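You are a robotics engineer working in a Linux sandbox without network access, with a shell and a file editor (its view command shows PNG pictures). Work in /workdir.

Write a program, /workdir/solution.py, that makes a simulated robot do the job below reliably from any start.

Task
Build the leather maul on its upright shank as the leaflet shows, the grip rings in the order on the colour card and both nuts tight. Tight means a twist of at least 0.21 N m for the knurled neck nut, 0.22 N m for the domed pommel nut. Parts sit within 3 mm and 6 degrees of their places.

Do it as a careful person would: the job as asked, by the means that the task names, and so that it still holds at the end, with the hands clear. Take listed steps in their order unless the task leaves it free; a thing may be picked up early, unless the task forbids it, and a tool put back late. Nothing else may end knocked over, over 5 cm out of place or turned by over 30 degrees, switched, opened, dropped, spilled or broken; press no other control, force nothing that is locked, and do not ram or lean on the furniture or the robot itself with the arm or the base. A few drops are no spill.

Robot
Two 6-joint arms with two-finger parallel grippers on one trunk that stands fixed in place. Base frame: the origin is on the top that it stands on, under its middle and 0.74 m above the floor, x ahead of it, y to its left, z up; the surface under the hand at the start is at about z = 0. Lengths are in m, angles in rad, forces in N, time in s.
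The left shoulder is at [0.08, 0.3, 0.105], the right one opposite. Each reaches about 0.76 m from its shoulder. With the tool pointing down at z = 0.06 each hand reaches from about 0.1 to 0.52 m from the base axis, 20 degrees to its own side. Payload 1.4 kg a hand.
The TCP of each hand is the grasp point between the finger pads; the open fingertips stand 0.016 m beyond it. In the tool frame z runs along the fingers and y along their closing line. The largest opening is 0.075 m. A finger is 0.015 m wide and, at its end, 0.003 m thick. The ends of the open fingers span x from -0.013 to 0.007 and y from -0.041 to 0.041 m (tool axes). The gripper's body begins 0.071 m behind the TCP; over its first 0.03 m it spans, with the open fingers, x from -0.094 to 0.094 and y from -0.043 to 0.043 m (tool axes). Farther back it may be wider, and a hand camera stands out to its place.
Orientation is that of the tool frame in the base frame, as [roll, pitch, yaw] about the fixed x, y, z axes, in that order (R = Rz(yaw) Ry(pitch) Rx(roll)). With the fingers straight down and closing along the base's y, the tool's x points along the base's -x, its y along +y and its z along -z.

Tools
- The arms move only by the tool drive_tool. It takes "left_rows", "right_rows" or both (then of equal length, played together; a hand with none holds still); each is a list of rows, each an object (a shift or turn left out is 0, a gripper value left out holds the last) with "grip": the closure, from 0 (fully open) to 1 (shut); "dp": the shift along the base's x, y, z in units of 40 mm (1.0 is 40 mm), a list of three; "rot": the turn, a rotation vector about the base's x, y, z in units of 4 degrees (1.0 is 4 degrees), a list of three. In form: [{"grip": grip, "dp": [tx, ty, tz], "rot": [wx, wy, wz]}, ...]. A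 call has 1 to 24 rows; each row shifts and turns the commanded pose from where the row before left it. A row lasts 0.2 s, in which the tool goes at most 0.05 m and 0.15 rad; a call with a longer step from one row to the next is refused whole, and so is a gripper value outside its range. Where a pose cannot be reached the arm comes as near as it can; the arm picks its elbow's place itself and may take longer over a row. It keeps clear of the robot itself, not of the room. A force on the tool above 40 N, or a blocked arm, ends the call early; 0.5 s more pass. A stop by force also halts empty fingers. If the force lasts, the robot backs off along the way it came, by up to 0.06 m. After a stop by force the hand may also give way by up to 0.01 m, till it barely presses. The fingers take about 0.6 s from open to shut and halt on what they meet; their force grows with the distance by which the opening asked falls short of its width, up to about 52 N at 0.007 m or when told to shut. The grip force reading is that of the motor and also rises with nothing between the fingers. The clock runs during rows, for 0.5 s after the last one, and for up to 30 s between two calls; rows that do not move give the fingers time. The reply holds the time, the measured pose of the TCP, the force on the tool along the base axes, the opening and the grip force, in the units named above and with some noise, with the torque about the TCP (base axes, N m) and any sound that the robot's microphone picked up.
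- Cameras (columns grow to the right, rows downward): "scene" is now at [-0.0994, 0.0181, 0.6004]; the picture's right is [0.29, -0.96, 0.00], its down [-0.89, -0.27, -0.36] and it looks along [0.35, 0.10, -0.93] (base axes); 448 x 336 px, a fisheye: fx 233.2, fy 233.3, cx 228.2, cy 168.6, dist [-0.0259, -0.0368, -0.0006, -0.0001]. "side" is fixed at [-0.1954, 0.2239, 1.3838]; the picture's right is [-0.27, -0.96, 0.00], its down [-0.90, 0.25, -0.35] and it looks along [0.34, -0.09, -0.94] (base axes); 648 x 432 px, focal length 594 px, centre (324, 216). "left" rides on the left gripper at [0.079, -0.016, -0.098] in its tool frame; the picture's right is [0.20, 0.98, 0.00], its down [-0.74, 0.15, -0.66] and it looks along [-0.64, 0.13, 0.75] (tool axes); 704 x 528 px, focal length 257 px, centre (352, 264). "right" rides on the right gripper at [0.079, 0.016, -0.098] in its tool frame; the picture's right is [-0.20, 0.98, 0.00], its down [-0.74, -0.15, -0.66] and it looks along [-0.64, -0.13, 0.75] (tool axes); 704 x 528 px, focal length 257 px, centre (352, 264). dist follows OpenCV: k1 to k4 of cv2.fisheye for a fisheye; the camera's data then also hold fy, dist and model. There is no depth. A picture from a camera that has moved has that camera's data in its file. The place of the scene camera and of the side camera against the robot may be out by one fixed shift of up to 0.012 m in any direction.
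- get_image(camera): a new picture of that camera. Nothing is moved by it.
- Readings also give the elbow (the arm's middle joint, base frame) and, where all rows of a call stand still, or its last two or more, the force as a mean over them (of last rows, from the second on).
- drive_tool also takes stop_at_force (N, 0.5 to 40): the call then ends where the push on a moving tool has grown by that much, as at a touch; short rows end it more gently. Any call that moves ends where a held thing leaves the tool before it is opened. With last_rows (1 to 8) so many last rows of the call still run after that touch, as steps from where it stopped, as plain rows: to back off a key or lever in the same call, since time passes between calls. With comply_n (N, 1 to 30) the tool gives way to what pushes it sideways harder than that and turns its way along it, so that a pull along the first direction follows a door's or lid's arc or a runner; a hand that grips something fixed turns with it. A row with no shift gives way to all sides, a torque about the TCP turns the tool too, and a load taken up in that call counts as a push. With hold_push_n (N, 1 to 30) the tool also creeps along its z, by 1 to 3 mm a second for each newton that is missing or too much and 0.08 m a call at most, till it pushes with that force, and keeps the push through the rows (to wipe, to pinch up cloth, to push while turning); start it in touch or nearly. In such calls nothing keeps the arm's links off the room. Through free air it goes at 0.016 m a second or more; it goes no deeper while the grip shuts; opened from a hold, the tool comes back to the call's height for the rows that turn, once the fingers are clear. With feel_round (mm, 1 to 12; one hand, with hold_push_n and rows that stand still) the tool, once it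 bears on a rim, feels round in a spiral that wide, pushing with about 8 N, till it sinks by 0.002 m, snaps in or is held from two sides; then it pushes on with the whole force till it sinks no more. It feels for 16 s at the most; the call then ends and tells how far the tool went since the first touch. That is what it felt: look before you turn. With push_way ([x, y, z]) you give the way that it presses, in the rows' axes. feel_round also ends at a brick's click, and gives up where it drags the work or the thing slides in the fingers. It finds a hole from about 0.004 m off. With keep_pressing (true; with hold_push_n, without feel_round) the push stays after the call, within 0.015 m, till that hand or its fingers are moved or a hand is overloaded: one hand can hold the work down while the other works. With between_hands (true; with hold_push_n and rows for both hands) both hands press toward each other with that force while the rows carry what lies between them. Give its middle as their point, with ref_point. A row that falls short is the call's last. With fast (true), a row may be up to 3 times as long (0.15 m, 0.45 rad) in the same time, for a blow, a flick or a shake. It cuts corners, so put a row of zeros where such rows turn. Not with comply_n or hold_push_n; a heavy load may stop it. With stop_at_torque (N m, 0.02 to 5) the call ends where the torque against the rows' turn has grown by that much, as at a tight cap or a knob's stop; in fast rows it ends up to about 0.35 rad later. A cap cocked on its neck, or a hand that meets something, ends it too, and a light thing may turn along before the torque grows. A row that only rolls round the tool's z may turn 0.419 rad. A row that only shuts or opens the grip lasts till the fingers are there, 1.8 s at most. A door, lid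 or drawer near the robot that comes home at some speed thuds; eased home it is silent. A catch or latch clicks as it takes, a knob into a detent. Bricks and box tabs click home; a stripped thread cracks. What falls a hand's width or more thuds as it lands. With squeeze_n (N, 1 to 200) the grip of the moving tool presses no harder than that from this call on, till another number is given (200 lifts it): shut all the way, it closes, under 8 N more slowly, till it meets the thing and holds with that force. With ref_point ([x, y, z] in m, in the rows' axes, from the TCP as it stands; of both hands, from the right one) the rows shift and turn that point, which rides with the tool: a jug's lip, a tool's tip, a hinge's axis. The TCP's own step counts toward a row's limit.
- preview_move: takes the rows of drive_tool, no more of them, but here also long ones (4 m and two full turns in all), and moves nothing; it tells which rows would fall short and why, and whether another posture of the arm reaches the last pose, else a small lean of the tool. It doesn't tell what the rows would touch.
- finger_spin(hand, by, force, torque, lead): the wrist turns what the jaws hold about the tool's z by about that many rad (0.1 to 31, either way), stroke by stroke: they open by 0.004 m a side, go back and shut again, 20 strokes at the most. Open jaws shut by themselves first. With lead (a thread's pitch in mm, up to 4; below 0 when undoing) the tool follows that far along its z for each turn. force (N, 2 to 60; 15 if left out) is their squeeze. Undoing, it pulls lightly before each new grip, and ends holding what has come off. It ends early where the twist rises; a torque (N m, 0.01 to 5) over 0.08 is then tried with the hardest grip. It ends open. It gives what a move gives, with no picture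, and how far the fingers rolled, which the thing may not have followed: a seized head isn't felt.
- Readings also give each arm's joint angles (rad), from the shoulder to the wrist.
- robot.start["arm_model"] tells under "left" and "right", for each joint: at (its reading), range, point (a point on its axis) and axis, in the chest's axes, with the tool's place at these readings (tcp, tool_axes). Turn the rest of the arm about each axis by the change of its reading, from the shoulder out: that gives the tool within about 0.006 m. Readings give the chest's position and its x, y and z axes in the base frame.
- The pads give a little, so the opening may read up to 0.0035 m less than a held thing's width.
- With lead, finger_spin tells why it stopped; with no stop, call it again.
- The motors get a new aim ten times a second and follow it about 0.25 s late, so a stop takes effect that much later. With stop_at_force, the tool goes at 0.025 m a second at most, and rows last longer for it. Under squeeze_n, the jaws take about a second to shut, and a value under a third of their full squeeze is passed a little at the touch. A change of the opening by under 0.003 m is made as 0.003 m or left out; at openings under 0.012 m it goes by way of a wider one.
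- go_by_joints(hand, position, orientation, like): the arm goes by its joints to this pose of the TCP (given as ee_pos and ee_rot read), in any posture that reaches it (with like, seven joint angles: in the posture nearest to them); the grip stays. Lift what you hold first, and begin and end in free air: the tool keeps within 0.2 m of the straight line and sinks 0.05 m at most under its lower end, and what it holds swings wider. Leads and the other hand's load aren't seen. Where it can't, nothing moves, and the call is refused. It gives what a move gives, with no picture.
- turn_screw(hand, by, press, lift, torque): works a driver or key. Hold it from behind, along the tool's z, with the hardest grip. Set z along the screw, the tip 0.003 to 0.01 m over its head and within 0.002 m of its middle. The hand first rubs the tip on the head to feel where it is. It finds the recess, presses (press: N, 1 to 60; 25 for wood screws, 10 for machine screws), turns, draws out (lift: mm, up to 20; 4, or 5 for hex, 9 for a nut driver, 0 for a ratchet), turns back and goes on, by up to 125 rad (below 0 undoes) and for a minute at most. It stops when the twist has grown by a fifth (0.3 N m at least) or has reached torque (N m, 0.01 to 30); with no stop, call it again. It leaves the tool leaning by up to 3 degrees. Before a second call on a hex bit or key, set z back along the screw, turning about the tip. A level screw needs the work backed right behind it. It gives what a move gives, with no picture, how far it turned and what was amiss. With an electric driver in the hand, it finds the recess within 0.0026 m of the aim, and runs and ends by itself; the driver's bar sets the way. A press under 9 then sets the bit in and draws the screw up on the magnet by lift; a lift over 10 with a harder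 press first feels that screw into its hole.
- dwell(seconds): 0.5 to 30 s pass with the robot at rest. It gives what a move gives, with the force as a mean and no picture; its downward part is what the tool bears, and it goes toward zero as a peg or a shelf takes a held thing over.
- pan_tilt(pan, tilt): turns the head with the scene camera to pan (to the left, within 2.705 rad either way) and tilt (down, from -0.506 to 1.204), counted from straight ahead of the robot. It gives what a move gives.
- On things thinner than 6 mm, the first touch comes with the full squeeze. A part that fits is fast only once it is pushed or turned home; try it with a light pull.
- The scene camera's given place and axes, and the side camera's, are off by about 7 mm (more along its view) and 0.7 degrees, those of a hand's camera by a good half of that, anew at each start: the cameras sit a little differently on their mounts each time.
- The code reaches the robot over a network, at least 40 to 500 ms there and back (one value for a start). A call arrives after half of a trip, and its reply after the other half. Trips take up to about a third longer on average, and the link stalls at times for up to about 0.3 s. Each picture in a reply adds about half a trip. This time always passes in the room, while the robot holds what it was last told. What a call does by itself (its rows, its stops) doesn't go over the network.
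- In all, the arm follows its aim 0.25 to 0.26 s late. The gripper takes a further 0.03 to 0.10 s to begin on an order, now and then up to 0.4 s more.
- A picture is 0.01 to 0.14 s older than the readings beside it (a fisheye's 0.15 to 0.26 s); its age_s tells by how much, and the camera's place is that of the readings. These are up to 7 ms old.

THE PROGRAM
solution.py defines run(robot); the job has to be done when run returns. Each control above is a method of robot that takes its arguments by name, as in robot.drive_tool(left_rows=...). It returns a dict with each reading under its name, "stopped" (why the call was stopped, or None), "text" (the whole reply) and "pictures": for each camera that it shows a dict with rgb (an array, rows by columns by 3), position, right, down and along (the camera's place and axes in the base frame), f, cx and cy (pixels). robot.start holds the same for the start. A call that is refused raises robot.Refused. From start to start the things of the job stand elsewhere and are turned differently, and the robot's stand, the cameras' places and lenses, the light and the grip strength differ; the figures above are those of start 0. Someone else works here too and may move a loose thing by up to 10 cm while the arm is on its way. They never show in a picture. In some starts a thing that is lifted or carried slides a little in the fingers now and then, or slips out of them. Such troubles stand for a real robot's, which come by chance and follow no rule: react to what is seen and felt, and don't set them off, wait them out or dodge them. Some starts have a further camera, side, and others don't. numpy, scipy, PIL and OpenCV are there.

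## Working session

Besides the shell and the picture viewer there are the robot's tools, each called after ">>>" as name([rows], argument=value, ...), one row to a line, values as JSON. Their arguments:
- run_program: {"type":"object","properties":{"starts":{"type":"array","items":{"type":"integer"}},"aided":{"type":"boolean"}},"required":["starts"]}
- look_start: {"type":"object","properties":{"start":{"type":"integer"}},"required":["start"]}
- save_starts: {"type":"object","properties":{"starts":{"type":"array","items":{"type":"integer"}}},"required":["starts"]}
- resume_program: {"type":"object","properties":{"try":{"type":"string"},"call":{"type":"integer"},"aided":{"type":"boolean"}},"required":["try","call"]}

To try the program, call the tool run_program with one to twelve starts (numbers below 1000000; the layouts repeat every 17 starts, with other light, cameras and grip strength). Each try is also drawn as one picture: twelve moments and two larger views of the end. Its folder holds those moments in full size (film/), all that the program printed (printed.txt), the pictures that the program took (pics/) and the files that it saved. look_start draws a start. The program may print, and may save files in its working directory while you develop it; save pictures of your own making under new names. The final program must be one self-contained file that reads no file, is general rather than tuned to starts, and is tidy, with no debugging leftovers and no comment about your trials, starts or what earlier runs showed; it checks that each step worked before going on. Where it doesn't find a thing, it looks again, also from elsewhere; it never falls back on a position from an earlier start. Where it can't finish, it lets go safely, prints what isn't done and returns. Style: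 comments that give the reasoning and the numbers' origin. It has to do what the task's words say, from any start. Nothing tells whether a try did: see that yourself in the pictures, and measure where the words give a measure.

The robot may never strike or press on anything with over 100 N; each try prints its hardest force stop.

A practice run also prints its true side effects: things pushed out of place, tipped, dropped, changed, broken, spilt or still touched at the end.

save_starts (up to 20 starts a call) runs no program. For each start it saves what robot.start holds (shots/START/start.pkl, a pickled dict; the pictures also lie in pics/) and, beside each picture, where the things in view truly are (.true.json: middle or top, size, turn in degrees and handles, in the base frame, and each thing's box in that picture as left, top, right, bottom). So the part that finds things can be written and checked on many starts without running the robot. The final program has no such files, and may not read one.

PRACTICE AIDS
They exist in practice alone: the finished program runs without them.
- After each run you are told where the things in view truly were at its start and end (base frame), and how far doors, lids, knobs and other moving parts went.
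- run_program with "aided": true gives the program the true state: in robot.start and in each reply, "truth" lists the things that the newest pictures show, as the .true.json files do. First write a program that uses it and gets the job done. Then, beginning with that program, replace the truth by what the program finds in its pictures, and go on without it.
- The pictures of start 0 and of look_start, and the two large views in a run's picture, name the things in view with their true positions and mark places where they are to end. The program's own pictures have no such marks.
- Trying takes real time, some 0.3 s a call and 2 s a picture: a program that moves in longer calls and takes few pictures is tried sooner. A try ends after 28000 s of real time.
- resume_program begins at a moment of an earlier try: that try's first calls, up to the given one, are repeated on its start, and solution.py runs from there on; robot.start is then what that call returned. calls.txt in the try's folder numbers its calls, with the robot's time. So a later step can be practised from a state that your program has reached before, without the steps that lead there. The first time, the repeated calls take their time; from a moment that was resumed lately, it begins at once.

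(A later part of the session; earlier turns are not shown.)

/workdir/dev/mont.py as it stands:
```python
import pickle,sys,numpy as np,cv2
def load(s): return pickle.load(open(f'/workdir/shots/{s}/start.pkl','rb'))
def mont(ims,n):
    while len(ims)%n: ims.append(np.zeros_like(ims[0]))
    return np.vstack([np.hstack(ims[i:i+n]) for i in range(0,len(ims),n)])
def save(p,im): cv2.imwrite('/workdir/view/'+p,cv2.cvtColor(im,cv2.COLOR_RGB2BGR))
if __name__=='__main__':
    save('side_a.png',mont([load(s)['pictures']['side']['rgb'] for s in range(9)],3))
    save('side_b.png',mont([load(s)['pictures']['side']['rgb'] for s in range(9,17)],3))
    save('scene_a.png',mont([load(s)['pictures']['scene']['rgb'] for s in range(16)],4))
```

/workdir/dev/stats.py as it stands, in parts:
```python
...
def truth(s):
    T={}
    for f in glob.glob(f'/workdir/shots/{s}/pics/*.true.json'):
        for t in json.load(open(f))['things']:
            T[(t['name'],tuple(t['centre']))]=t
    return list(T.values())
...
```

View /workdir/view/lay.png

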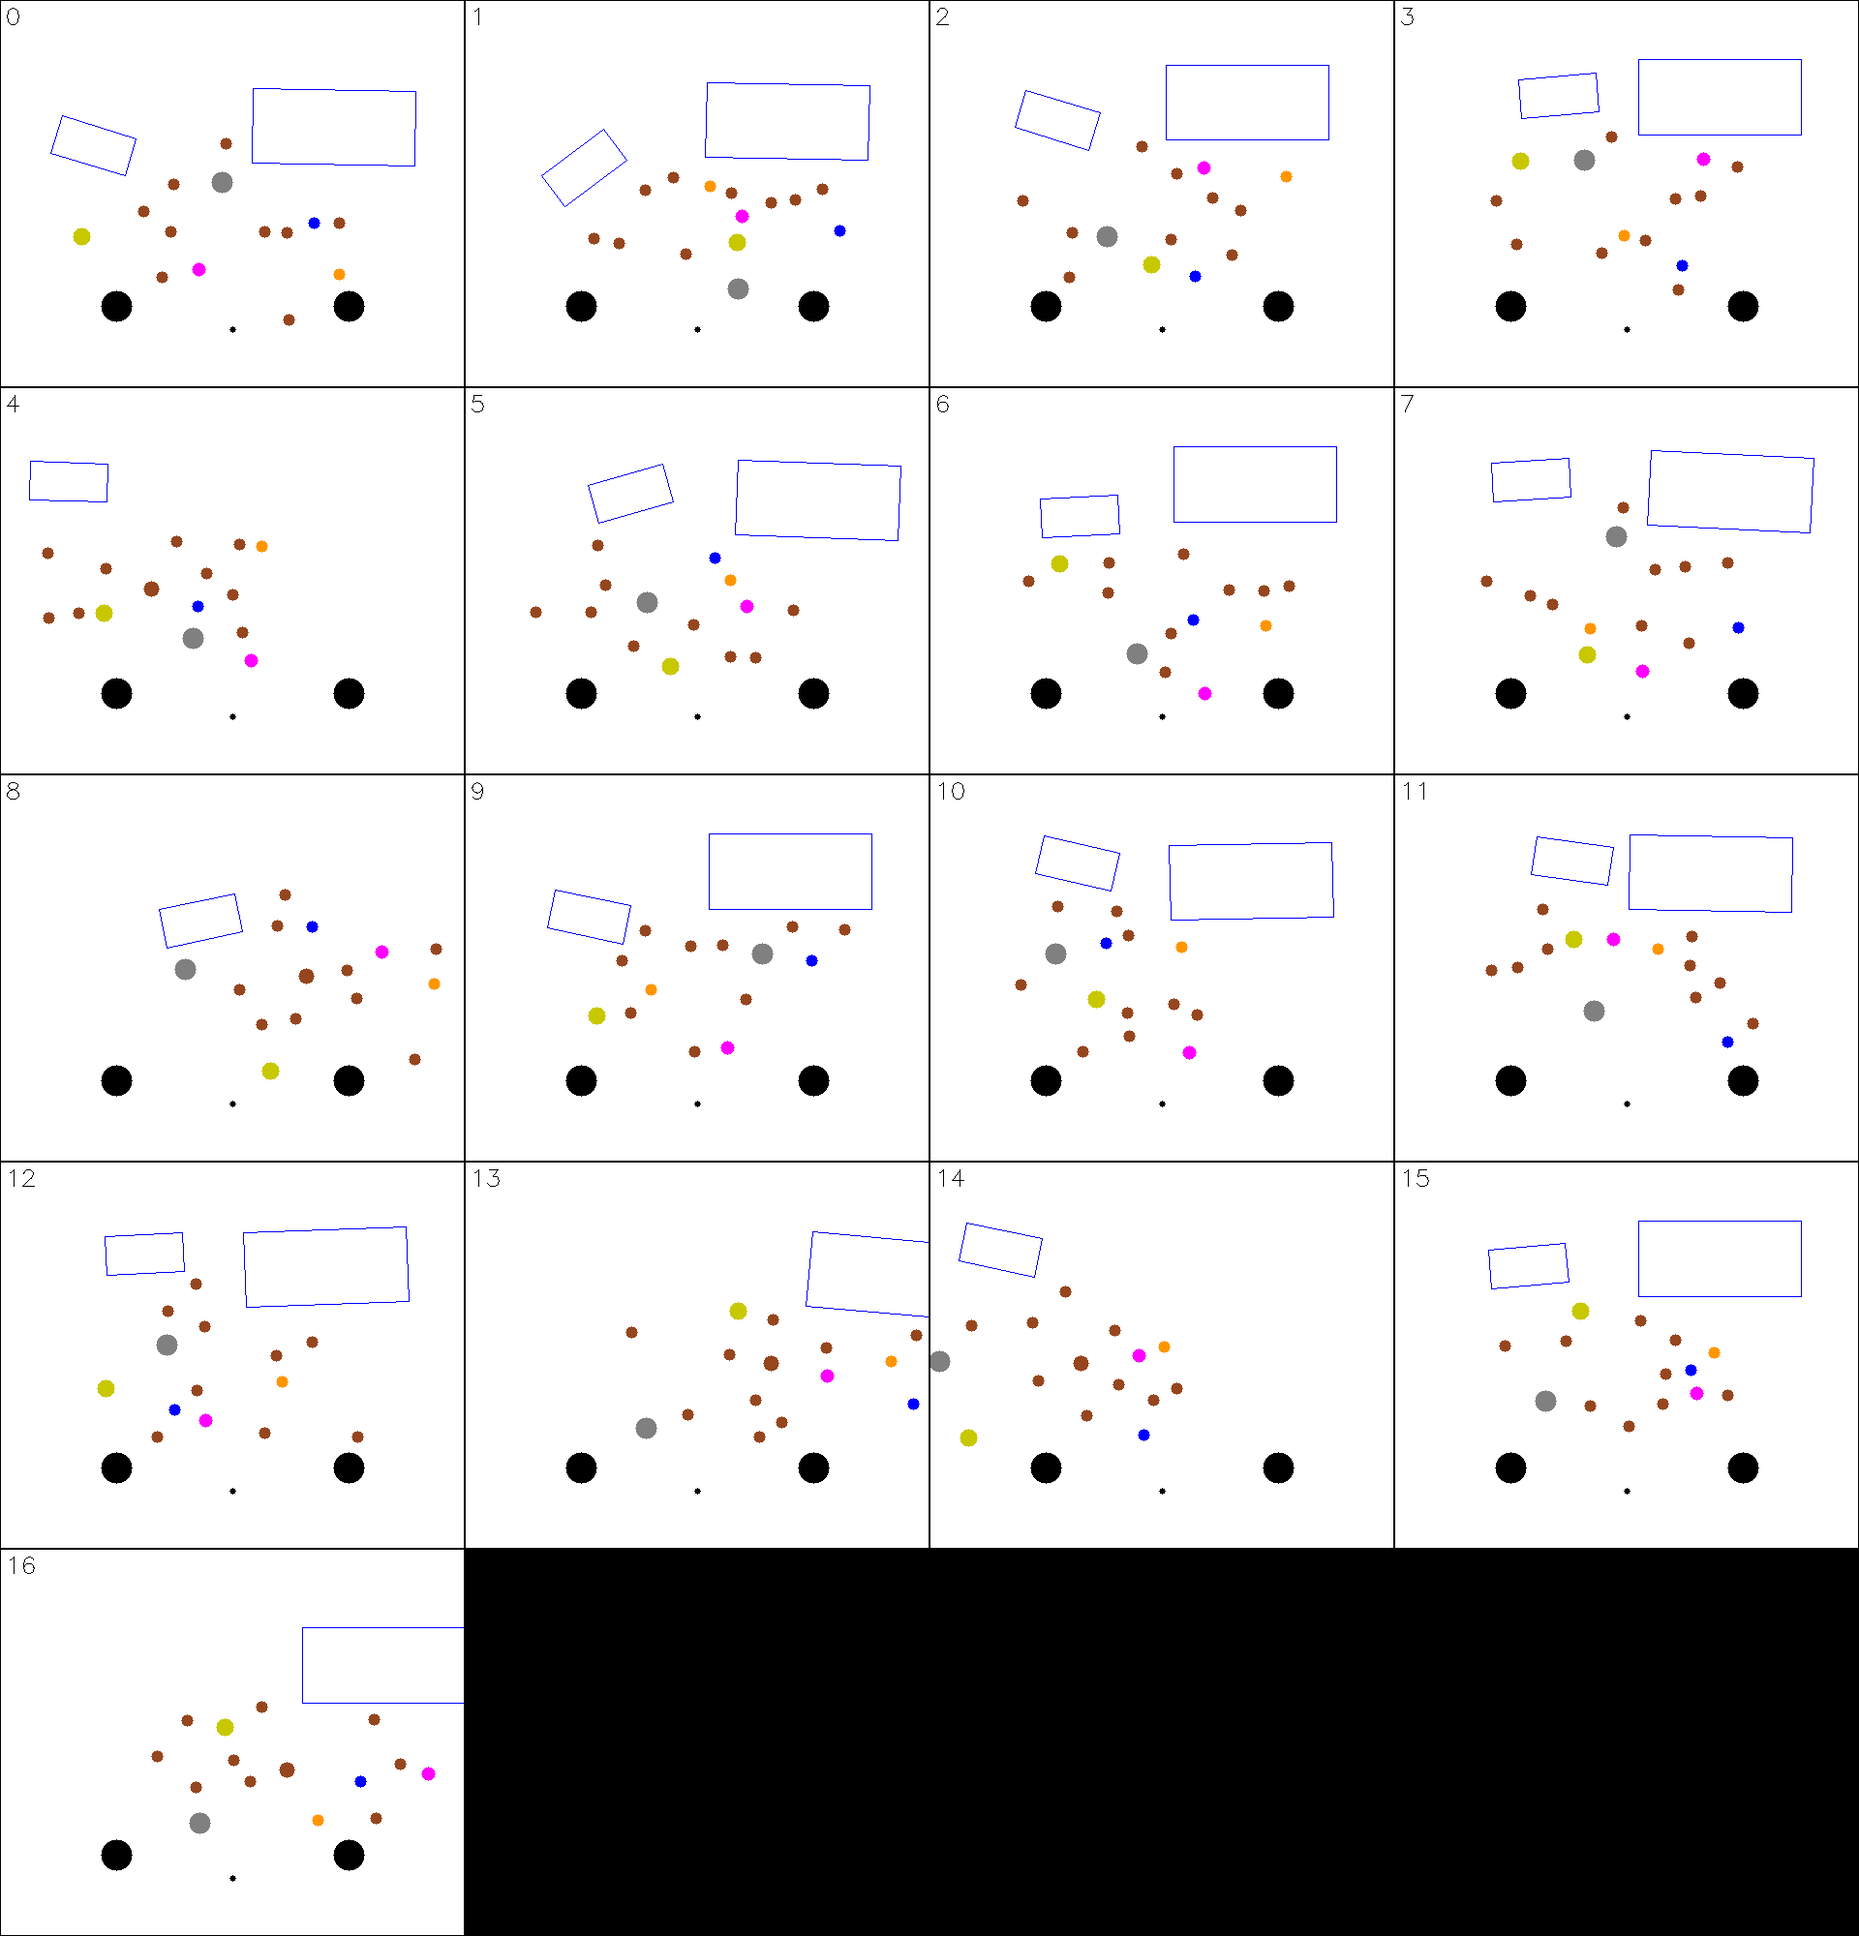

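>>> look_start(start=3)

```text
clock: 0.0
left_ee_pos: [0.3972, 0.2963, 0.1031]
left_ee_rot: [-3.134, -0.025, 3.141]
left_force: [-0.2, -0.8, -0.6]
left_wrist_torque: [0.03, 0.03, -0.01]
left_finger_gap: 0.0749
left_gripper_force: 0.0
left_joint angles: [0.007, 0.45, 0.0, 1.363, 1.354, 1.564, 0.007]
left_elbow: [0.195, 0.2989, 0.343]
right_ee_pos: [0.3978, -0.2973, 0.1248]
right_ee_rot: [3.136, -0.031, -3.124]
right_force: [1.4, -0.1, 0.8]
right_wrist_torque: [0.01, -0.02, 0.01]
right_finger_gap: 0.0749
right_gripper_force: 0.1
right_joint angles: [0.007, 0.464, 0.0, 1.257, 1.452, 1.566, -0.01]
right_elbow: [0.1979, -0.2991, 0.3411]
chest position: [0.0, -0.0, 0.105]
chest axes: [[1.0, 0.0, 0.0], [0.0, 1.0, 0.0], [0.0, 0.0, 1.0]]
head pan, tilt: [0.264, 1.063]
pictures: runs/002_start3/pics/000_scene.png, runs/002_start3/pics/000_right.png, runs/002_start3/pics/000_left.png, runs/002_start3/pics/000_side.png
```

```bash
cd /workdir; cat > solution.py <<'E'
import numpy as np, os, sys, pickle, time
from scipy.spatial.transform import Rotation as Rot
def RM(rpy): return Rot.from_euler('xyz',rpy).as_matrix()
DOWN=np.diag([-1.,1,-1])
def ori(yaw=0,pitch=0):
    return Rot.from_euler('z',yaw,degrees=True).as_matrix()@Rot.from_euler('y',-pitch,degrees=True).as_matrix()@DOWN
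def run(robot):
    print(os.getcwd(), os.listdir('.'), os.path.exists('/workdir/dev'), [a for a in dir(robot) if a[0]!='_'])
    st=[robot.start]
    cmd={h:(np.array(st[0][h+'_ee_pos']),RM(st[0][h+'_ee_rot'])) for h in('left','right')}
    def move(h,p,R,**kw):
        p0,R0=cmd[h]; dp=np.array(p)-p0; rv=Rot.from_matrix(R@R0.T).as_rotvec()
        n=int(max(np.linalg.norm(dp)/.035,np.linalg.norm(rv)/.13))+1
        rows=[{'dp':list(dp/n/.04),'rot':list(np.degrees(rv)/n/4)}]*n
        while rows:
            r=robot.drive_tool(**{h+'_rows':rows[:24]},**kw); rows=rows[24:]
        cmd[h]=(np.array(p),R); st[0]=r
        print(h,'cmd',np.round(p,4),'got',r[h+'_ee_pos'],np.degrees(Rot.from_matrix(RM(r[h+'_ee_rot'])@R.T).as_rotvec()).round(2),r['stopped'],r['clock'],list(r['pictures']))
        return r
    r=move('right',[.3,-.3,.25],ori())
    print(r['text']); print(r.keys())
    r=move('left',[.3,.3,.25],ori())
    move('right',[.38,-.24,.25],ori(0,55))
    r=robot.get_image(camera='right'); print(r['text']); print(r.keys())
    for y in(-.12,-.36):
      for z in (.3,.2):
        move('right',[.47,y,z],ori(0,55))
        robot.get_image(camera='right')
    move('right',[.3,-.3,.25],ori())
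    move('left',[.47,.18,.17],ori(0,45))
    robot.get_image(camera='left')
    move('left',[.3,.3,.25],ori())
    move('left',[.33,.12,.25],ori(-90,50))
    robot.get_image(camera='left')
    move('left',[.33,.10,.15],ori(-90,50))
    robot.get_image(camera='left')
    move('left',[.33,.15,.35],ori(-90,50))
    move('right',[.28,-.12,.28],ori(0,0))
    robot.get_image(camera='left')
    move('right',[.28,-.12,.28],ori(-90,0))
    robot.get_image(camera='left')
    robot.get_image(camera='scene')
    r=robot.preview_move(right_rows=[{'dp':[20,0,0]}]); print(r['text']); print(r.keys())
E
```

```text
(no output)
```

>>> run_program(starts=[3], aided=true)

```text
start 3: the program ran to its end; ended at 42 s after 27 calls; force stops 0; side effects: none; picture: runs/003_start3/film.png
truly, at the start (base frame, m): maul head middle [0.437, 0.109, 0.03], turned -86.0 degrees; wide brass washer middle [0.434, 0.273, 0.004], turned 121.0 degrees; leather grip ring middle [0.345, -0.192, 0.005], turned -80.0 degrees; leather grip ring middle [0.219, 0.285, 0.005], turned -69.0 degrees; leather grip ring middle [0.336, -0.126, 0.005], turned -22.0 degrees; leather grip ring middle [0.229, -0.048, 0.005], turned -139.0 degrees; leather grip ring middle [0.331, 0.337, 0.005], turned 38.0 degrees; leather grip ring middle [0.101, -0.133, 0.005], turned -145.0 degrees; leather grip ring middle [0.496, 0.04, 0.005], turned 71.0 degrees; leather grip ring middle [0.418, -0.286, 0.005], turned -34.0 degrees; leather grip ring middle [0.196, 0.063, 0.005], turned 82.0 degrees; small brass washer middle [0.241, 0.007, 0.004], turned 3.0 degrees; knurled neck nut middle [0.164, -0.143, 0.007], turned -163.0 degrees; domed pommel nut middle [0.439, -0.199, 0.011], turned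 19.0 degrees; leaflet middle [0.599, -0.24, 0.133], turned -90.0 degrees; colour card middle [0.603, 0.175, 0.068], turned -85.0 degrees
truly, at the end (base frame, m): maul head middle [0.44, 0.103, 0.03], turned -80.0 degrees; wide brass washer middle [0.434, 0.273, 0.004], turned 121.0 degrees; leather grip ring middle [0.345, -0.192, 0.005], turned -80.0 degrees; leather grip ring middle [0.219, 0.285, 0.005], turned -69.0 degrees; leather grip ring middle [0.336, -0.126, 0.005], turned -22.0 degrees; leather grip ring middle [0.229, -0.048, 0.005], turned -139.0 degrees; leather grip ring middle [0.331, 0.337, 0.005], turned 38.0 degrees; leather grip ring middle [0.101, -0.133, 0.005], turned -145.0 degrees; leather grip ring middle [0.496, 0.04, 0.005], turned 71.0 degrees; leather grip ring middle [0.418, -0.286, 0.005], turned -34.0 degrees; leather grip ring middle [0.196, 0.063, 0.005], turned 82.0 degrees; small brass washer middle [0.241, 0.007, 0.004], turned 3.0 degrees; knurled neck nut middle [0.164, -0.143, 0.007], turned -163.0 degrees; domed pommel nut middle [0.439, -0.199, 0.011], turned 19.0 degrees; leaflet middle [0.599, -0.24, 0.133], turned -90.0 degrees; maul shank middle [0.33, 0.01, 0.11], turned -90.0 degrees
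1, 0.0, 1.269, 1.522, 1.567, -0.01]
right_elbow: [0.173, -0.299, 0.3519]
right hand out of reach, approached as far as the arm can: row 2 (row 2: joint 4 at its end (1 is at the shoulder); short by 0.021 m and 0.0 rad)
right joints allow a turn about the tool's z of: [2.094, -2.094]
chest position: [0.0, -0.0, 0.105]
chest axes: [[1.0, 0.0, 0.0], [0.0, 1.0, 0.0], [0.0, 0.0, 1.0]]
head pan, tilt: [0.264, 1.063]
dict_keys(['stopped', 'text', 'clock', 'left_ee_pos', 'left_ee_rot', 'left_force', 'left_wrist_torque', 'left_finger_gap', 'left_gripper_force', 'left_joint angles', 'left_elbow', 'right_ee_pos', 'right_ee_rot', 'right_force', 'right_wrist_torque', 'right_finger_gap', 'right_gripper_force', 'right_joint angles', 'right_elbow', 'right hand out of reach, approached as far as the arm can', "right joints allow a turn about the tool's z of", 'chest position', 'chest axes', 'head pan, tilt', 'truth', 'pictures'])
left cmd [0.3  0.3  0.25] got [0.3634, 0.2974, 0.1622] [-0.38 -0.8   0.09] None 2.9 []
right cmd [ 0.38 -0.24  0.25] got [0.4502, -0.2378, 0.1584] [-0.61  1.31  0.7 ] None 5.4 []
taken
dict_keys(['stopped', 'text', 'taken', 'truth', 'pictures'])
right cmd [ 0.47 -0.12  0.3 ] got [0.5379, -0.1145, 0.2093] [-0.67  1.19  0.9 ] None 8.3 []
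right cmd [ 0.47 -0.12  0.2 ] got [0.5411, -0.1148, 0.1126] [-0.46  0.79  0.77] None 10.5 []
right cmd [ 0.47 -0.36  0.3 ] got [0.5405, -0.3592, 0.2086] [-0.52  0.68  0.16] None 13.8 []
right cmd [ 0.47 -0.36  0.2 ] got [0.5418, -0.3596, 0.111] [-0.49  0.79  0.1 ] None 16.1 []
right cmd [ 0.3  -0.3   0.25] got [0.3701, -0.2956, 0.1565] [0.31 0.92 0.72] None 19.6 []
left cmd [0.47 0.18 0.17] got [0.5231, 0.176, 0.0897] [-0.23  0.42 -0.43] None 22.0 []
left cmd [0.3  0.3  0.25] got [0.3569, 0.3001, 0.1655] [ 0.03 -0.97 -0.21] None 25.1 []
left cmd [0.33 0.12 0.25] got [0.3832, 0.1176, 0.1669] [0.67 0.02 0.04] None 29.0 []
left cmd [0.33 0.1  0.15] got [0.3933, 0.0931, 0.0809] [-1.41 -3.24 -0.56] None 31.2 []
left cmd [0.33 0.15 0.35] got [0.3969, 0.1378, 0.2525] [ 0.07 -3.61 -0.12] None 34.1 []
right cmd [ 0.28 -0.12  0.28] got [0.366, -0.2578, 0.1585] [0.25 1.26 0.89] None 35.5 []
right cmd [ 0.28 -0.12  0.28] got [0.3648, -0.2573, 0.1601] [ 0.69 -0.08  1.33] None 39.8 []
right hand would fall short: row 1 (row 1: joint 4 at its end (1 is at the shoulder); short by 0.731 m and 0.0 rad; no clear posture reaches the last pose from here)
dict_keys(['stopped', 'text', 'right hand would fall short', 'truth', 'pictures'])
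```

```bash
cd /workdir; ls runs/003_start3 runs/003_start3/pics; head -c 2500 runs/003_start3/printed.txt; cat runs/003_start3/calls.txt | cut -c1-200 | head -30
```

```text
runs/003_start3:
calls.txt
film
film.png
pics
printed.txt
solution.py

runs/003_start3/pics:
000_left.json
000_left.png
000_right.json
000_right.png
000_scene.json
000_scene.png
000_side.json
000_side.png
005_right.json
005_right.png
007_right.json
007_right.png
010_right.json
010_right.png
012_right.json
012_right.png
015_right.json
015_right.png
019_left.json
019_left.png
023_left.json
023_left.png
025_left.json
025_left.png
029_left.json
029_left.png
032_left.json
032_left.png
033_scene.json
033_scene.png
/workdir/runs/003_start3 ['.link', 'solution.py', 'printed.txt', 'pics'] True ['Refused', 'start']
right cmd [ 0.3  -0.3   0.25] got [0.3749, -0.2978, 0.1577] [0.2  0.57 0.89] None 1.2 []
clock: 1.2
left_ee_pos: [0.3973, 0.296, 0.103]
left_ee_rot: [-3.134, -0.025, 3.14]
left_force: [-0.7, 0.6, 0.9]
left_wrist_torque: [0.01, 0.02, 0.02]
left_finger_gap: 0.0749
left_gripper_force: 0.0
left_joint angles: [0.007, 0.45, 0.0, 1.363, 1.353, 1.564, 0.007]
left_elbow: [0.195, 0.2989, 0.343]
right_ee_pos: [0.3749, -0.2978, 0.1577]
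right_ee_rot: [3.138, -0.01, -3.126]
right_force: [0.6, 0.3, -0.2]
right_wrist_torque: [0.0, -0.02, 0.01]
right_finger_gap: 0.0749
right_gripper_force: 0.0
right_joint angles: [0.007, 0.361, 0.0, 1.269, 1.522, 1.567, -0.01]
right_elbow: [0.173, -0.299, 0.3519]
right hand out of reach, approached as far as the arm can: row 2 (row 2: joint 4 at its end (1 is at the shoulder); short by 0.021 m and 0.0 rad)
right joints allow a turn about the tool's z of: [2.094, -2.094]
chest position: [0.0, -0.0, 0.105]
chest axes: [[1.0, 0.0, 0.0], [0.0, 1.0, 0.0], [0.0, 0.0, 1.0]]
head pan, tilt: [0.264, 1.063]
dict_keys(['stopped', 'text', 'clock', 'left_ee_pos', 'left_ee_rot', 'left_force', 'left_wrist_torque', 'left_finger_gap', 'left_gripper_force', 'left_joint angles', 'left_elbow', 'right_ee_pos', 'right_ee_rot', 'right_force', 'right_wrist_torque', 'right_finger_gap', 'right_gripper_force', 'right_joint angles', 'right_elbow', 'right hand out of reach, approached as far as the arm can', "right joints allow a turn about the tool's z of", 'chest position', 'chest axes', 'head pan, tilt', 'truth', 'pictures'])
left cmd [0.3  0.3  0.25] got [0.3634, 0.2974, 0.1622] [-0.38 -0.8   0.09] None 2.9 []
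right cmd [ 0.38 -0.24  0.25] got [0.4502, -0.2378, 0.1584] [-0.61  1.31  0.7 ] None 5.4 []
taken
dict_keys(['stopped', 'text', 'taken', 'truth', 'pictures'])
right cmd [ 0.47 -0.12  0.3 ] got [0.5379, -0.1145, 0.2093] [-0.67  1.19  0.9 ] None 8.3 []
right cmd [ 0.47 -0.12  0.2 ] got [0.5411, -0.1148, 0.1126] [-0.46  0.79  0.77] None 10.5 []
right cmd [ 0.47 -0.36  0.3 ] got [0.5405, -0.3592, 0.2086] [-0.52  0.68  0.16] None 13.8 []
right cmd [ 0.47 -0.36  0.2 ] got [0.5418, -0.3596, 0.111] [-0.49  0.79  0.1 ] None 16.1 []
right cmd [ 0.3  -0.3   0.25] got [0.3701, -0.2956, 0.1565] [0.31 0.92 0.72] None 19.6 []
left cmd [0.47 0.18 0.17] got [0.5231, 0.176, 0.0897] [-0.23  0.42 -0.43] None 22.0 []
left cmd [0.3  0.3  0.25] got [0.3569, 0.3001, 0.1655] [ 0.03 -0.1 1.2 s drive_tool
2 2.9 s drive_tool
3 5.4 s drive_tool
4 6.0 s get_image
5 8.3 s drive_tool
6 8.7 s get_image
7 10.5 s drive_tool
8 11.0 s get_image
9 13.8 s drive_tool
10 14.3 s get_image
11 16.1 s drive_tool
12 16.7 s get_image
13 19.6 s drive_tool
14 22.0 s drive_tool
15 22.5 s get_image
16 25.1 s drive_tool
17 29.0 s drive_tool
18 29.4 s get_image
19 31.2 s drive_tool
20 31.7 s get_image
21 34.1 s drive_tool
22 35.5 s drive_tool
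23 36.0 s get_image
24 39.8 s drive_tool
25 40.3 s get_image
26 41.0 s get_image
27 41.7 s preview_move
```

View /workdir/runs/003_start3/pics/005_right.png

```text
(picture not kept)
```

View /workdir/runs/003_start3/pics/019_left.png

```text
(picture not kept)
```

```bash
cd /workdir/dev; cat > pics.py <<'E'
import json,cv2,numpy as np,glob
from mont import *
def pic(run,name):
    d=glob.glob(f'/workdir/runs/{run}*')[0] if not str(run).startswith('/') else run
    c=json.load(open(f'{d}/pics/{name}.json'))
    c={k:(np.array(v) if isinstance(v,list) else v) for k,v in c.items()}
    c['rgb']=cv2.cvtColor(cv2.imread(f'{d}/pics/{name}.png'),cv2.COLOR_BGR2RGB)
    return c
def proj(c,P):
    d=np.asarray(P)-c['position']; x,y,z=d@c['right'],d@c['down'],d@c['along']
    return np.stack([c['cx']+c['f']*x/z,c['cy']+c['f']*y/z],-1)
E
python3 -c "
from pics import *
ims=[]
for n in ['005_right','007_right','012_right']:
    c=pic('003',n)
    u,v=np.meshgrid(np.linspace(0.23,-0.23,1000),np.linspace(1.1,-.1,730))
    P=np.stack([0.599-0.096+0.096*v,-0.24+u,0.265*v],-1)
    m=proj(c,P).astype(np.float32)
    ims.append(cv2.remap(c['rgb'],m[...,0],m[...,1],cv2.INTER_CUBIC))
ims.append(cv2.resize(load(3)['pictures']['side']['rgb'][0:183,398:648],(1000,730),interpolation=cv2.INTER_CUBIC))
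save('a.png',mont(ims,2))
save('b.png',mont([pic('003',n)['rgb'][::-1,::-1] for n in ['023_left','025_left','029_left','032_left']],2))
"
```

```text
(no output)
```

View /workdir/view/a.png

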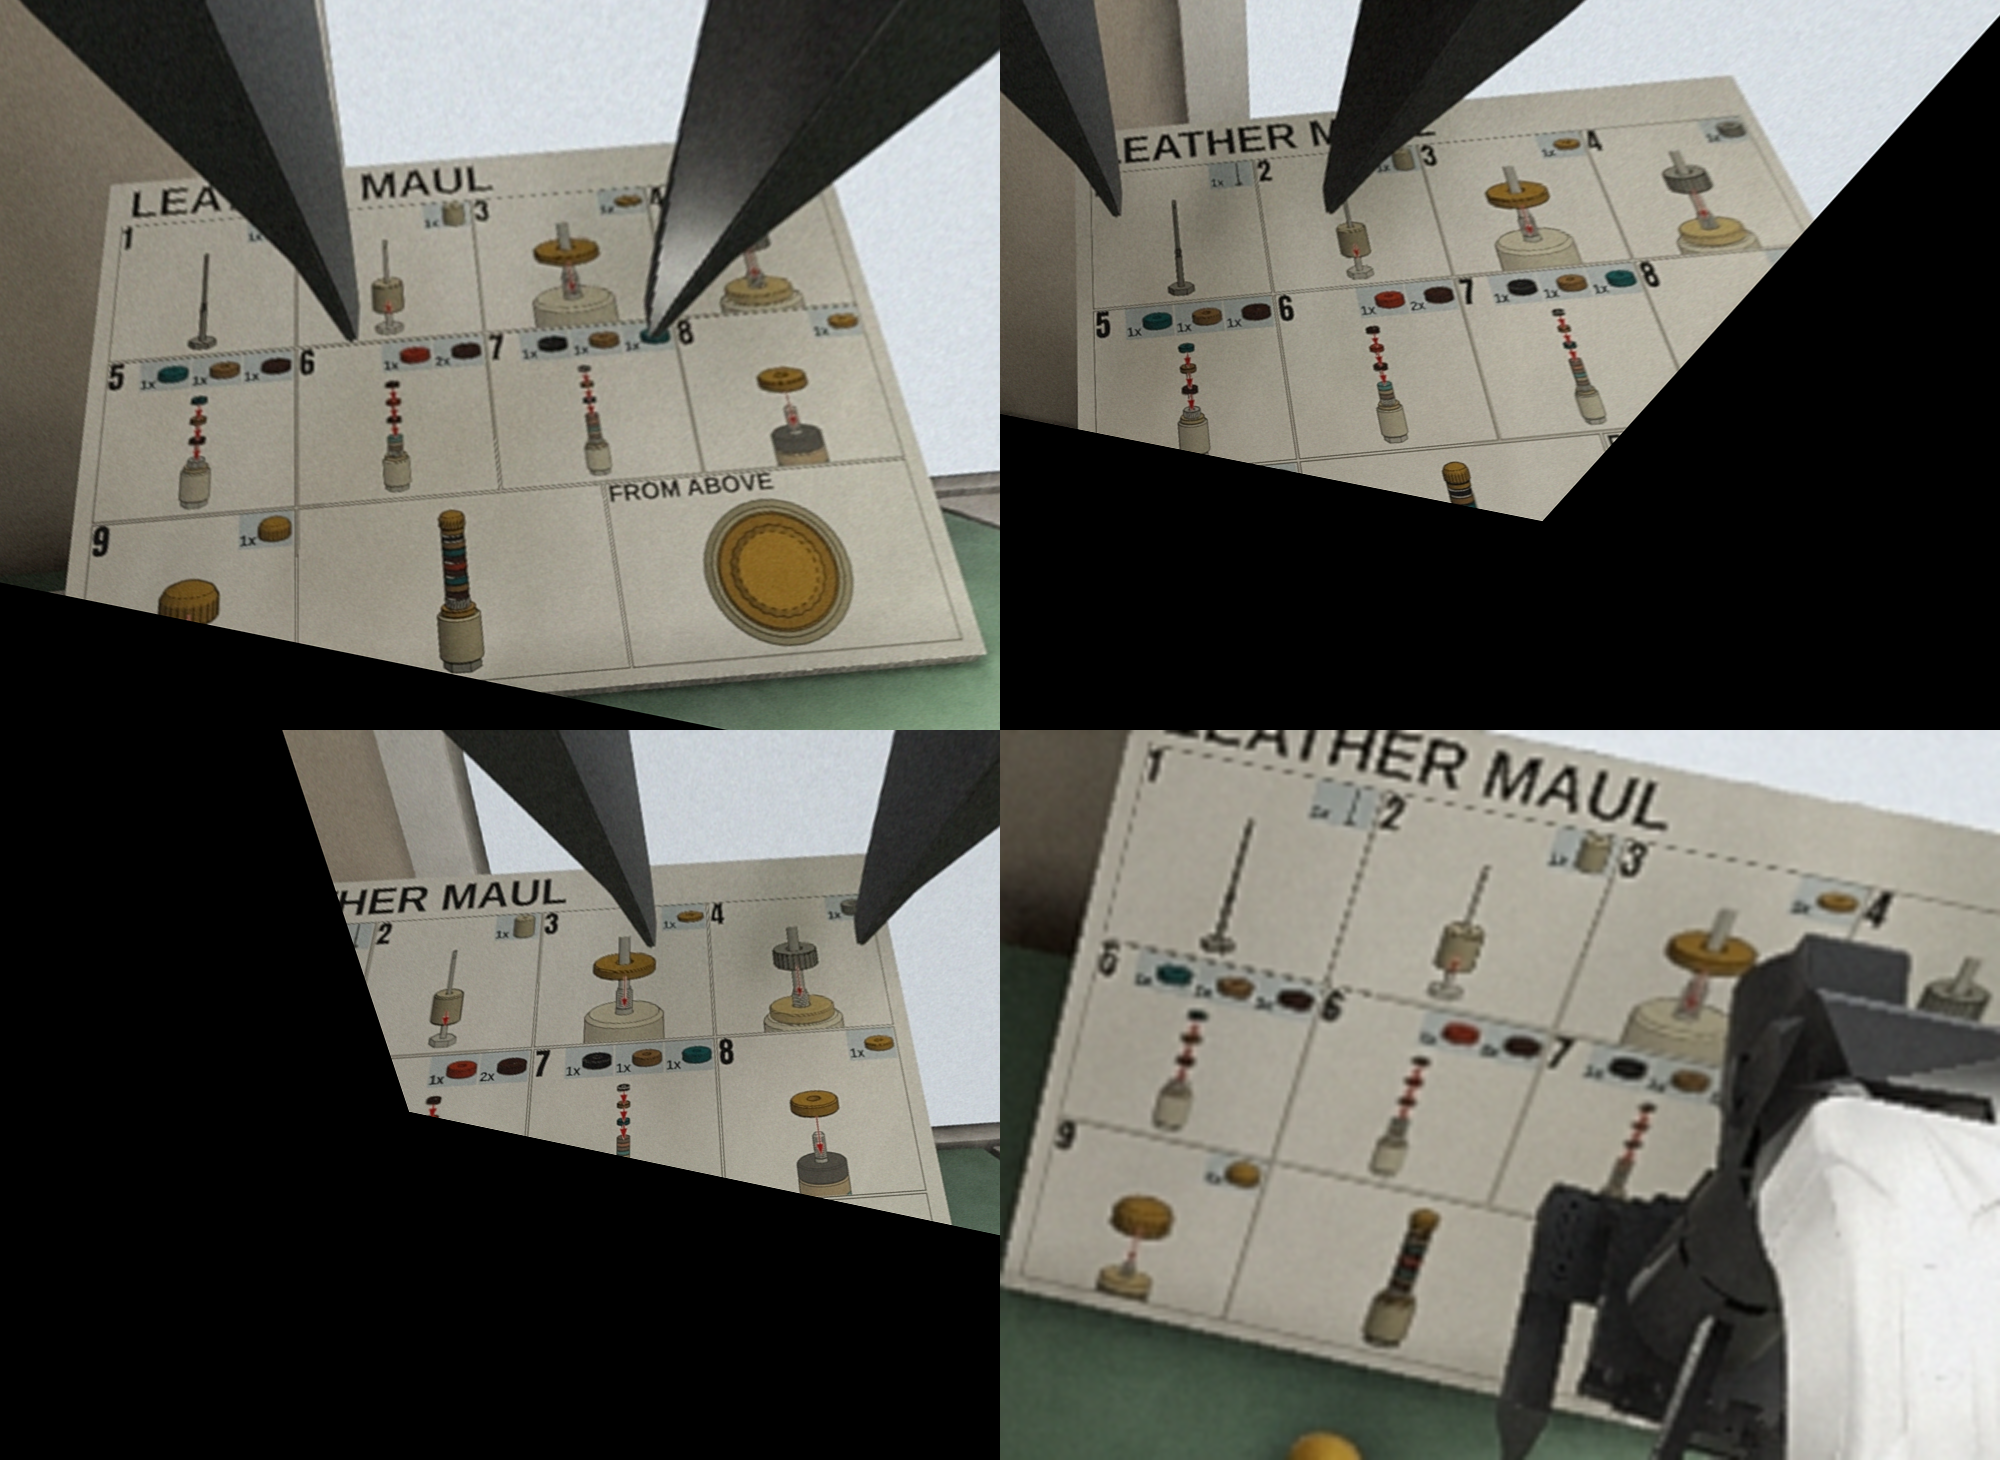

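View /workdir/view/b.png

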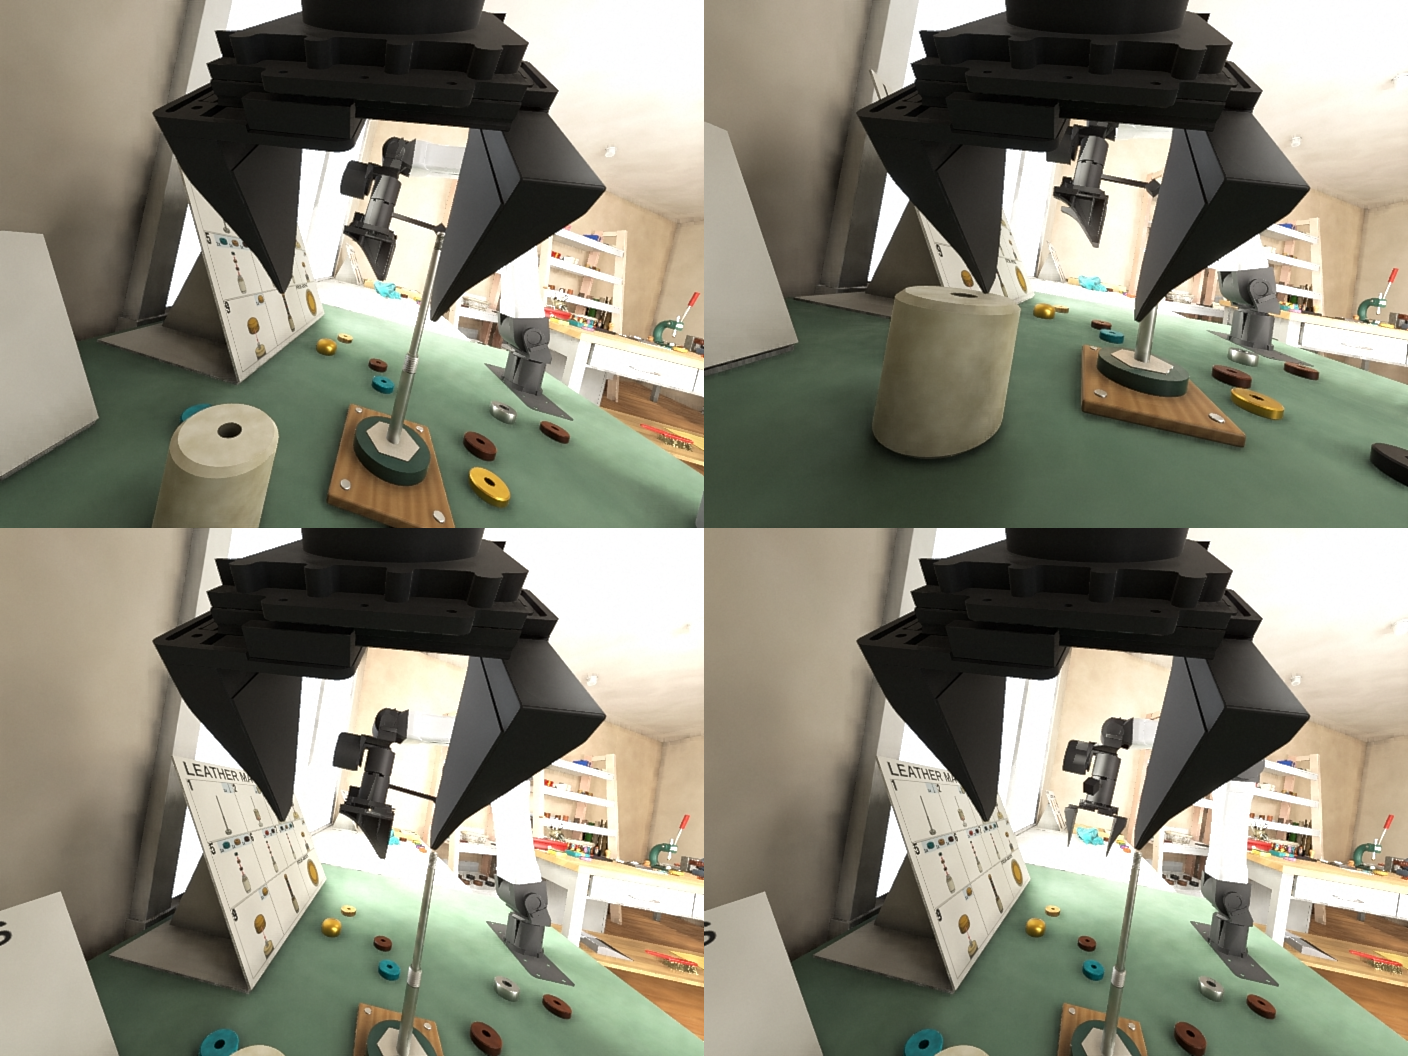

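```bash
cd /workdir/dev; cat > kin.py <<'E'
import numpy as np
from scipy.spatial.transform import Rotation as Rot
from mont import load
DOWN=np.diag([-1.,1,-1])
def Rv(v): return Rot.from_rotvec(v).as_matrix()
def ori(yaw=0,pitch=0):
    return Rv([0,0,np.radians(yaw)])@Rv([0,-np.radians(pitch),0])@DOWN
class Kin:
    def __init__(s,st,h):
        m=st['arm_model'][h]; k=[0,1,3,4,5,6]; c=np.array(st['chest position'])
        s.q0=np.array(m['at'])[k]; s.lim=np.array(m['range'])[k]; s.pt=np.array(m['point'])[k]+c
        s.ax=np.array(m['axis'])[k]; s.ax/=np.linalg.norm(s.ax,axis=1)[:,None]
        s.p=np.array(m['tcp'])+c; s.R=Rot.from_matrix(np.array(m['tool_axes']).T).as_matrix()
    def fk(s,q):
        R=np.eye(3);t=np.zeros(3);A=[];P=[]
        for i in range(6):
            A.append(R@s.ax[i]);P.append(R@s.pt[i]+t)
            Ri=Rv(s.ax[i]*(q[i]-s.q0[i])); t=R@(s.pt[i]-Ri@s.pt[i])+t; R=R@Ri
        return R@s.p+t,R@s.R,np.array(A),np.array(P)
    def ik(s,p,R,q=None,lim=True):
        q=np.array(s.q0 if q is None else q)
        for i in range(60):
            pp,RR,A,P=s.fk(q); e=np.r_[p-pp,.2*Rot.from_matrix(R@RR.T).as_rotvec()]
            if np.linalg.norm(e)<1e-5: break
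            J=np.vstack([np.cross(A,pp-P).T,.2*A.T])
            d=np.linalg.solve(J.T@J+1e-5*np.eye(6),J.T@e); q=q+d*min(1,.4/abs(d).max())
            if lim:q=np.clip(q,s.lim[:,0],s.lim[:,1])
        return q,np.linalg.norm(e)
if __name__=='__main__':
    np.set_printoptions(precision=4,suppress=True,linewidth=150)
    st=load(0)
    for h in('left','right'):
        K=Kin(st,h); p,R,A,P=K.fk([0,0,0,0,np.pi/2,0]); print(h,p,R,A,P,sep='\n')
    K=Kin(st,'left')
    for pitch in (0,5,10,15,20,30,45):
      out=[]
      for r in np.arange(.1,.61,.05):
        zs=[]; q=None
        for z in np.arange(0,.5,.005):
            qq,e=K.ik(np.array([.06+r,.3,z]),ori(0,pitch),q)
            if e<1e-3: zs.append(z); q=qq
            elif zs: break
        out.append(f'{r:.2f}:{min(zs):.2f}-{max(zs):.3f}' if zs else f'{r:.2f}:none')
      print(pitch,*out)
E
time python3 kin.py; python3 -c "
from stats import *
for s in range(17):
    for t in truth(s):
        if 'shank' in t['name']: print(s,t)
"
```

```text
left
[0.0639 0.3002 0.8544]
[[ 1.      0.0001 -0.    ]
 [-0.0001  1.      0.0001]
 [ 0.     -0.0001  1.    ]]
[[ 0.      0.     -1.    ]
 [ 0.0001  1.      0.    ]
 [ 0.0001  1.     -0.    ]
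 [ 0.0001  1.      0.    ]
 [-1.      0.0001  0.    ]
 [ 0.     -0.0001 -1.    ]]
[[ 0.0599  0.3001  0.0642]
 [ 0.0799  0.3     0.1051]
 [ 0.0799  0.3001  0.3691]
 [ 0.0198  0.3001  0.6141]
 [-0.0196  0.3002  0.6881]
 [ 0.0199  0.3001  0.7234]]
right
[ 0.0638 -0.3     0.8545]
[[ 1.     -0.      0.0001]
 [ 0.      1.      0.    ]
 [-0.0001 -0.      1.    ]]
[[ 0.      0.      1.    ]
 [-0.      1.      0.    ]
 [-0.      1.     -0.    ]
 [-0.      1.     -0.    ]
 [ 1.      0.     -0.    ]
 [ 0.0001 -0.      1.    ]]
[[ 0.0599 -0.2999  0.0642]
 [ 0.0799 -0.2998  0.1051]
 [ 0.0799 -0.2999  0.3691]
 [ 0.0198 -0.2998  0.6141]
 [-0.0197 -0.2999  0.6882]
 [ 0.0198 -0.2999  0.7235]]
0 0.10:0.00-0.150 0.15:0.00-0.170 0.20:0.00-0.180 0.25:0.00-0.175 0.30:0.00-0.165 0.35:0.00-0.145 0.40:0.00-0.110 0.45:0.00-0.050 0.50:none 0.55:none 0.60:none
5 0.10:0.00-0.160 0.15:0.00-0.180 0.20:0.00-0.195 0.25:0.00-0.195 0.30:0.00-0.190 0.35:0.00-0.170 0.40:0.00-0.140 0.45:0.00-0.090 0.50:none 0.55:none 0.60:none
10 0.10:0.00-0.170 0.15:0.00-0.195 0.20:0.00-0.210 0.25:0.00-0.215 0.30:0.00-0.210 0.35:0.00-0.200 0.40:0.00-0.170 0.45:0.00-0.125 0.50:0.00-0.045 0.55:none 0.60:none
15 0.10:0.00-0.180 0.15:0.00-0.210 0.20:0.00-0.230 0.25:0.00-0.235 0.30:0.00-0.235 0.35:0.00-0.225 0.40:0.00-0.200 0.45:0.00-0.160 0.50:0.00-0.095 0.55:none 0.60:none
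20 0.10:0.00-0.195 0.15:0.00-0.230 0.20:0.00-0.250 0.25:0.00-0.260 0.30:0.00-0.260 0.35:0.00-0.250 0.40:0.00-0.230 0.45:0.00-0.195 0.50:0.00-0.135 0.55:0.00-0.030 0.60:none
30 0.10:0.00-0.225 0.15:0.00-0.265 0.20:0.00-0.290 0.25:0.00-0.300 0.30:0.00-0.305 0.35:0.00-0.300 0.40:0.00-0.280 0.45:0.00-0.250 0.50:0.00-0.205 0.55:0.00-0.130 0.60:0.00-0.010
45 0.10:0.06-0.290 0.15:0.00-0.335 0.20:0.00-0.360 0.25:0.00-0.375 0.30:0.00-0.375 0.35:0.00-0.370 0.40:0.00-0.355 0.45:0.00-0.330 0.50:0.00-0.290 0.55:0.00-0.240 0.60:0.00-0.170
4 {'name': 'maul shank', 'centre': [0.33, 0.21, 0.11], 'size': [0.042, 0.048, 0.203], 'yaw': -90.0, 'tilt': 0, 'foot_top_z': [0.008, 0.211], 'box': [0, 0, 278, 82]}
8 {'name': 'maul shank', 'centre': [0.33, -0.19, 0.11], 'size': [0.042, 0.048, 0.203], 'yaw': -90.0, 'tilt': 0, 'foot_top_z': [0.008, 0.211]}
13 {'name': 'maul shank', 'centre': [0.33, -0.19, 0.11], 'size': [0.042, 0.048, 0.203], 'yaw': -90.0, 'tilt': 0, 'foot_top_z': [0.008, 0.211]}
14 {'name': 'maul shank', 'centre': [0.33, 0.21, 0.11], 'size': [0.042, 0.048, 0.203], 'yaw': -90.0, 'tilt': 0, 'foot_top_z': [0.008, 0.211], 'box': [0, 0, 264, 106]}
16 {'name': 'maul shank', 'centre': [0.28, -0.14, 0.11], 'size': [0.042, 0.048, 0.203], 'yaw': -90.0, 'tilt': 0, 'foot_top_z': [0.008, 0.211]}
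real	0m13.916s
user	0m14.036s
sys	0m0.048s
```

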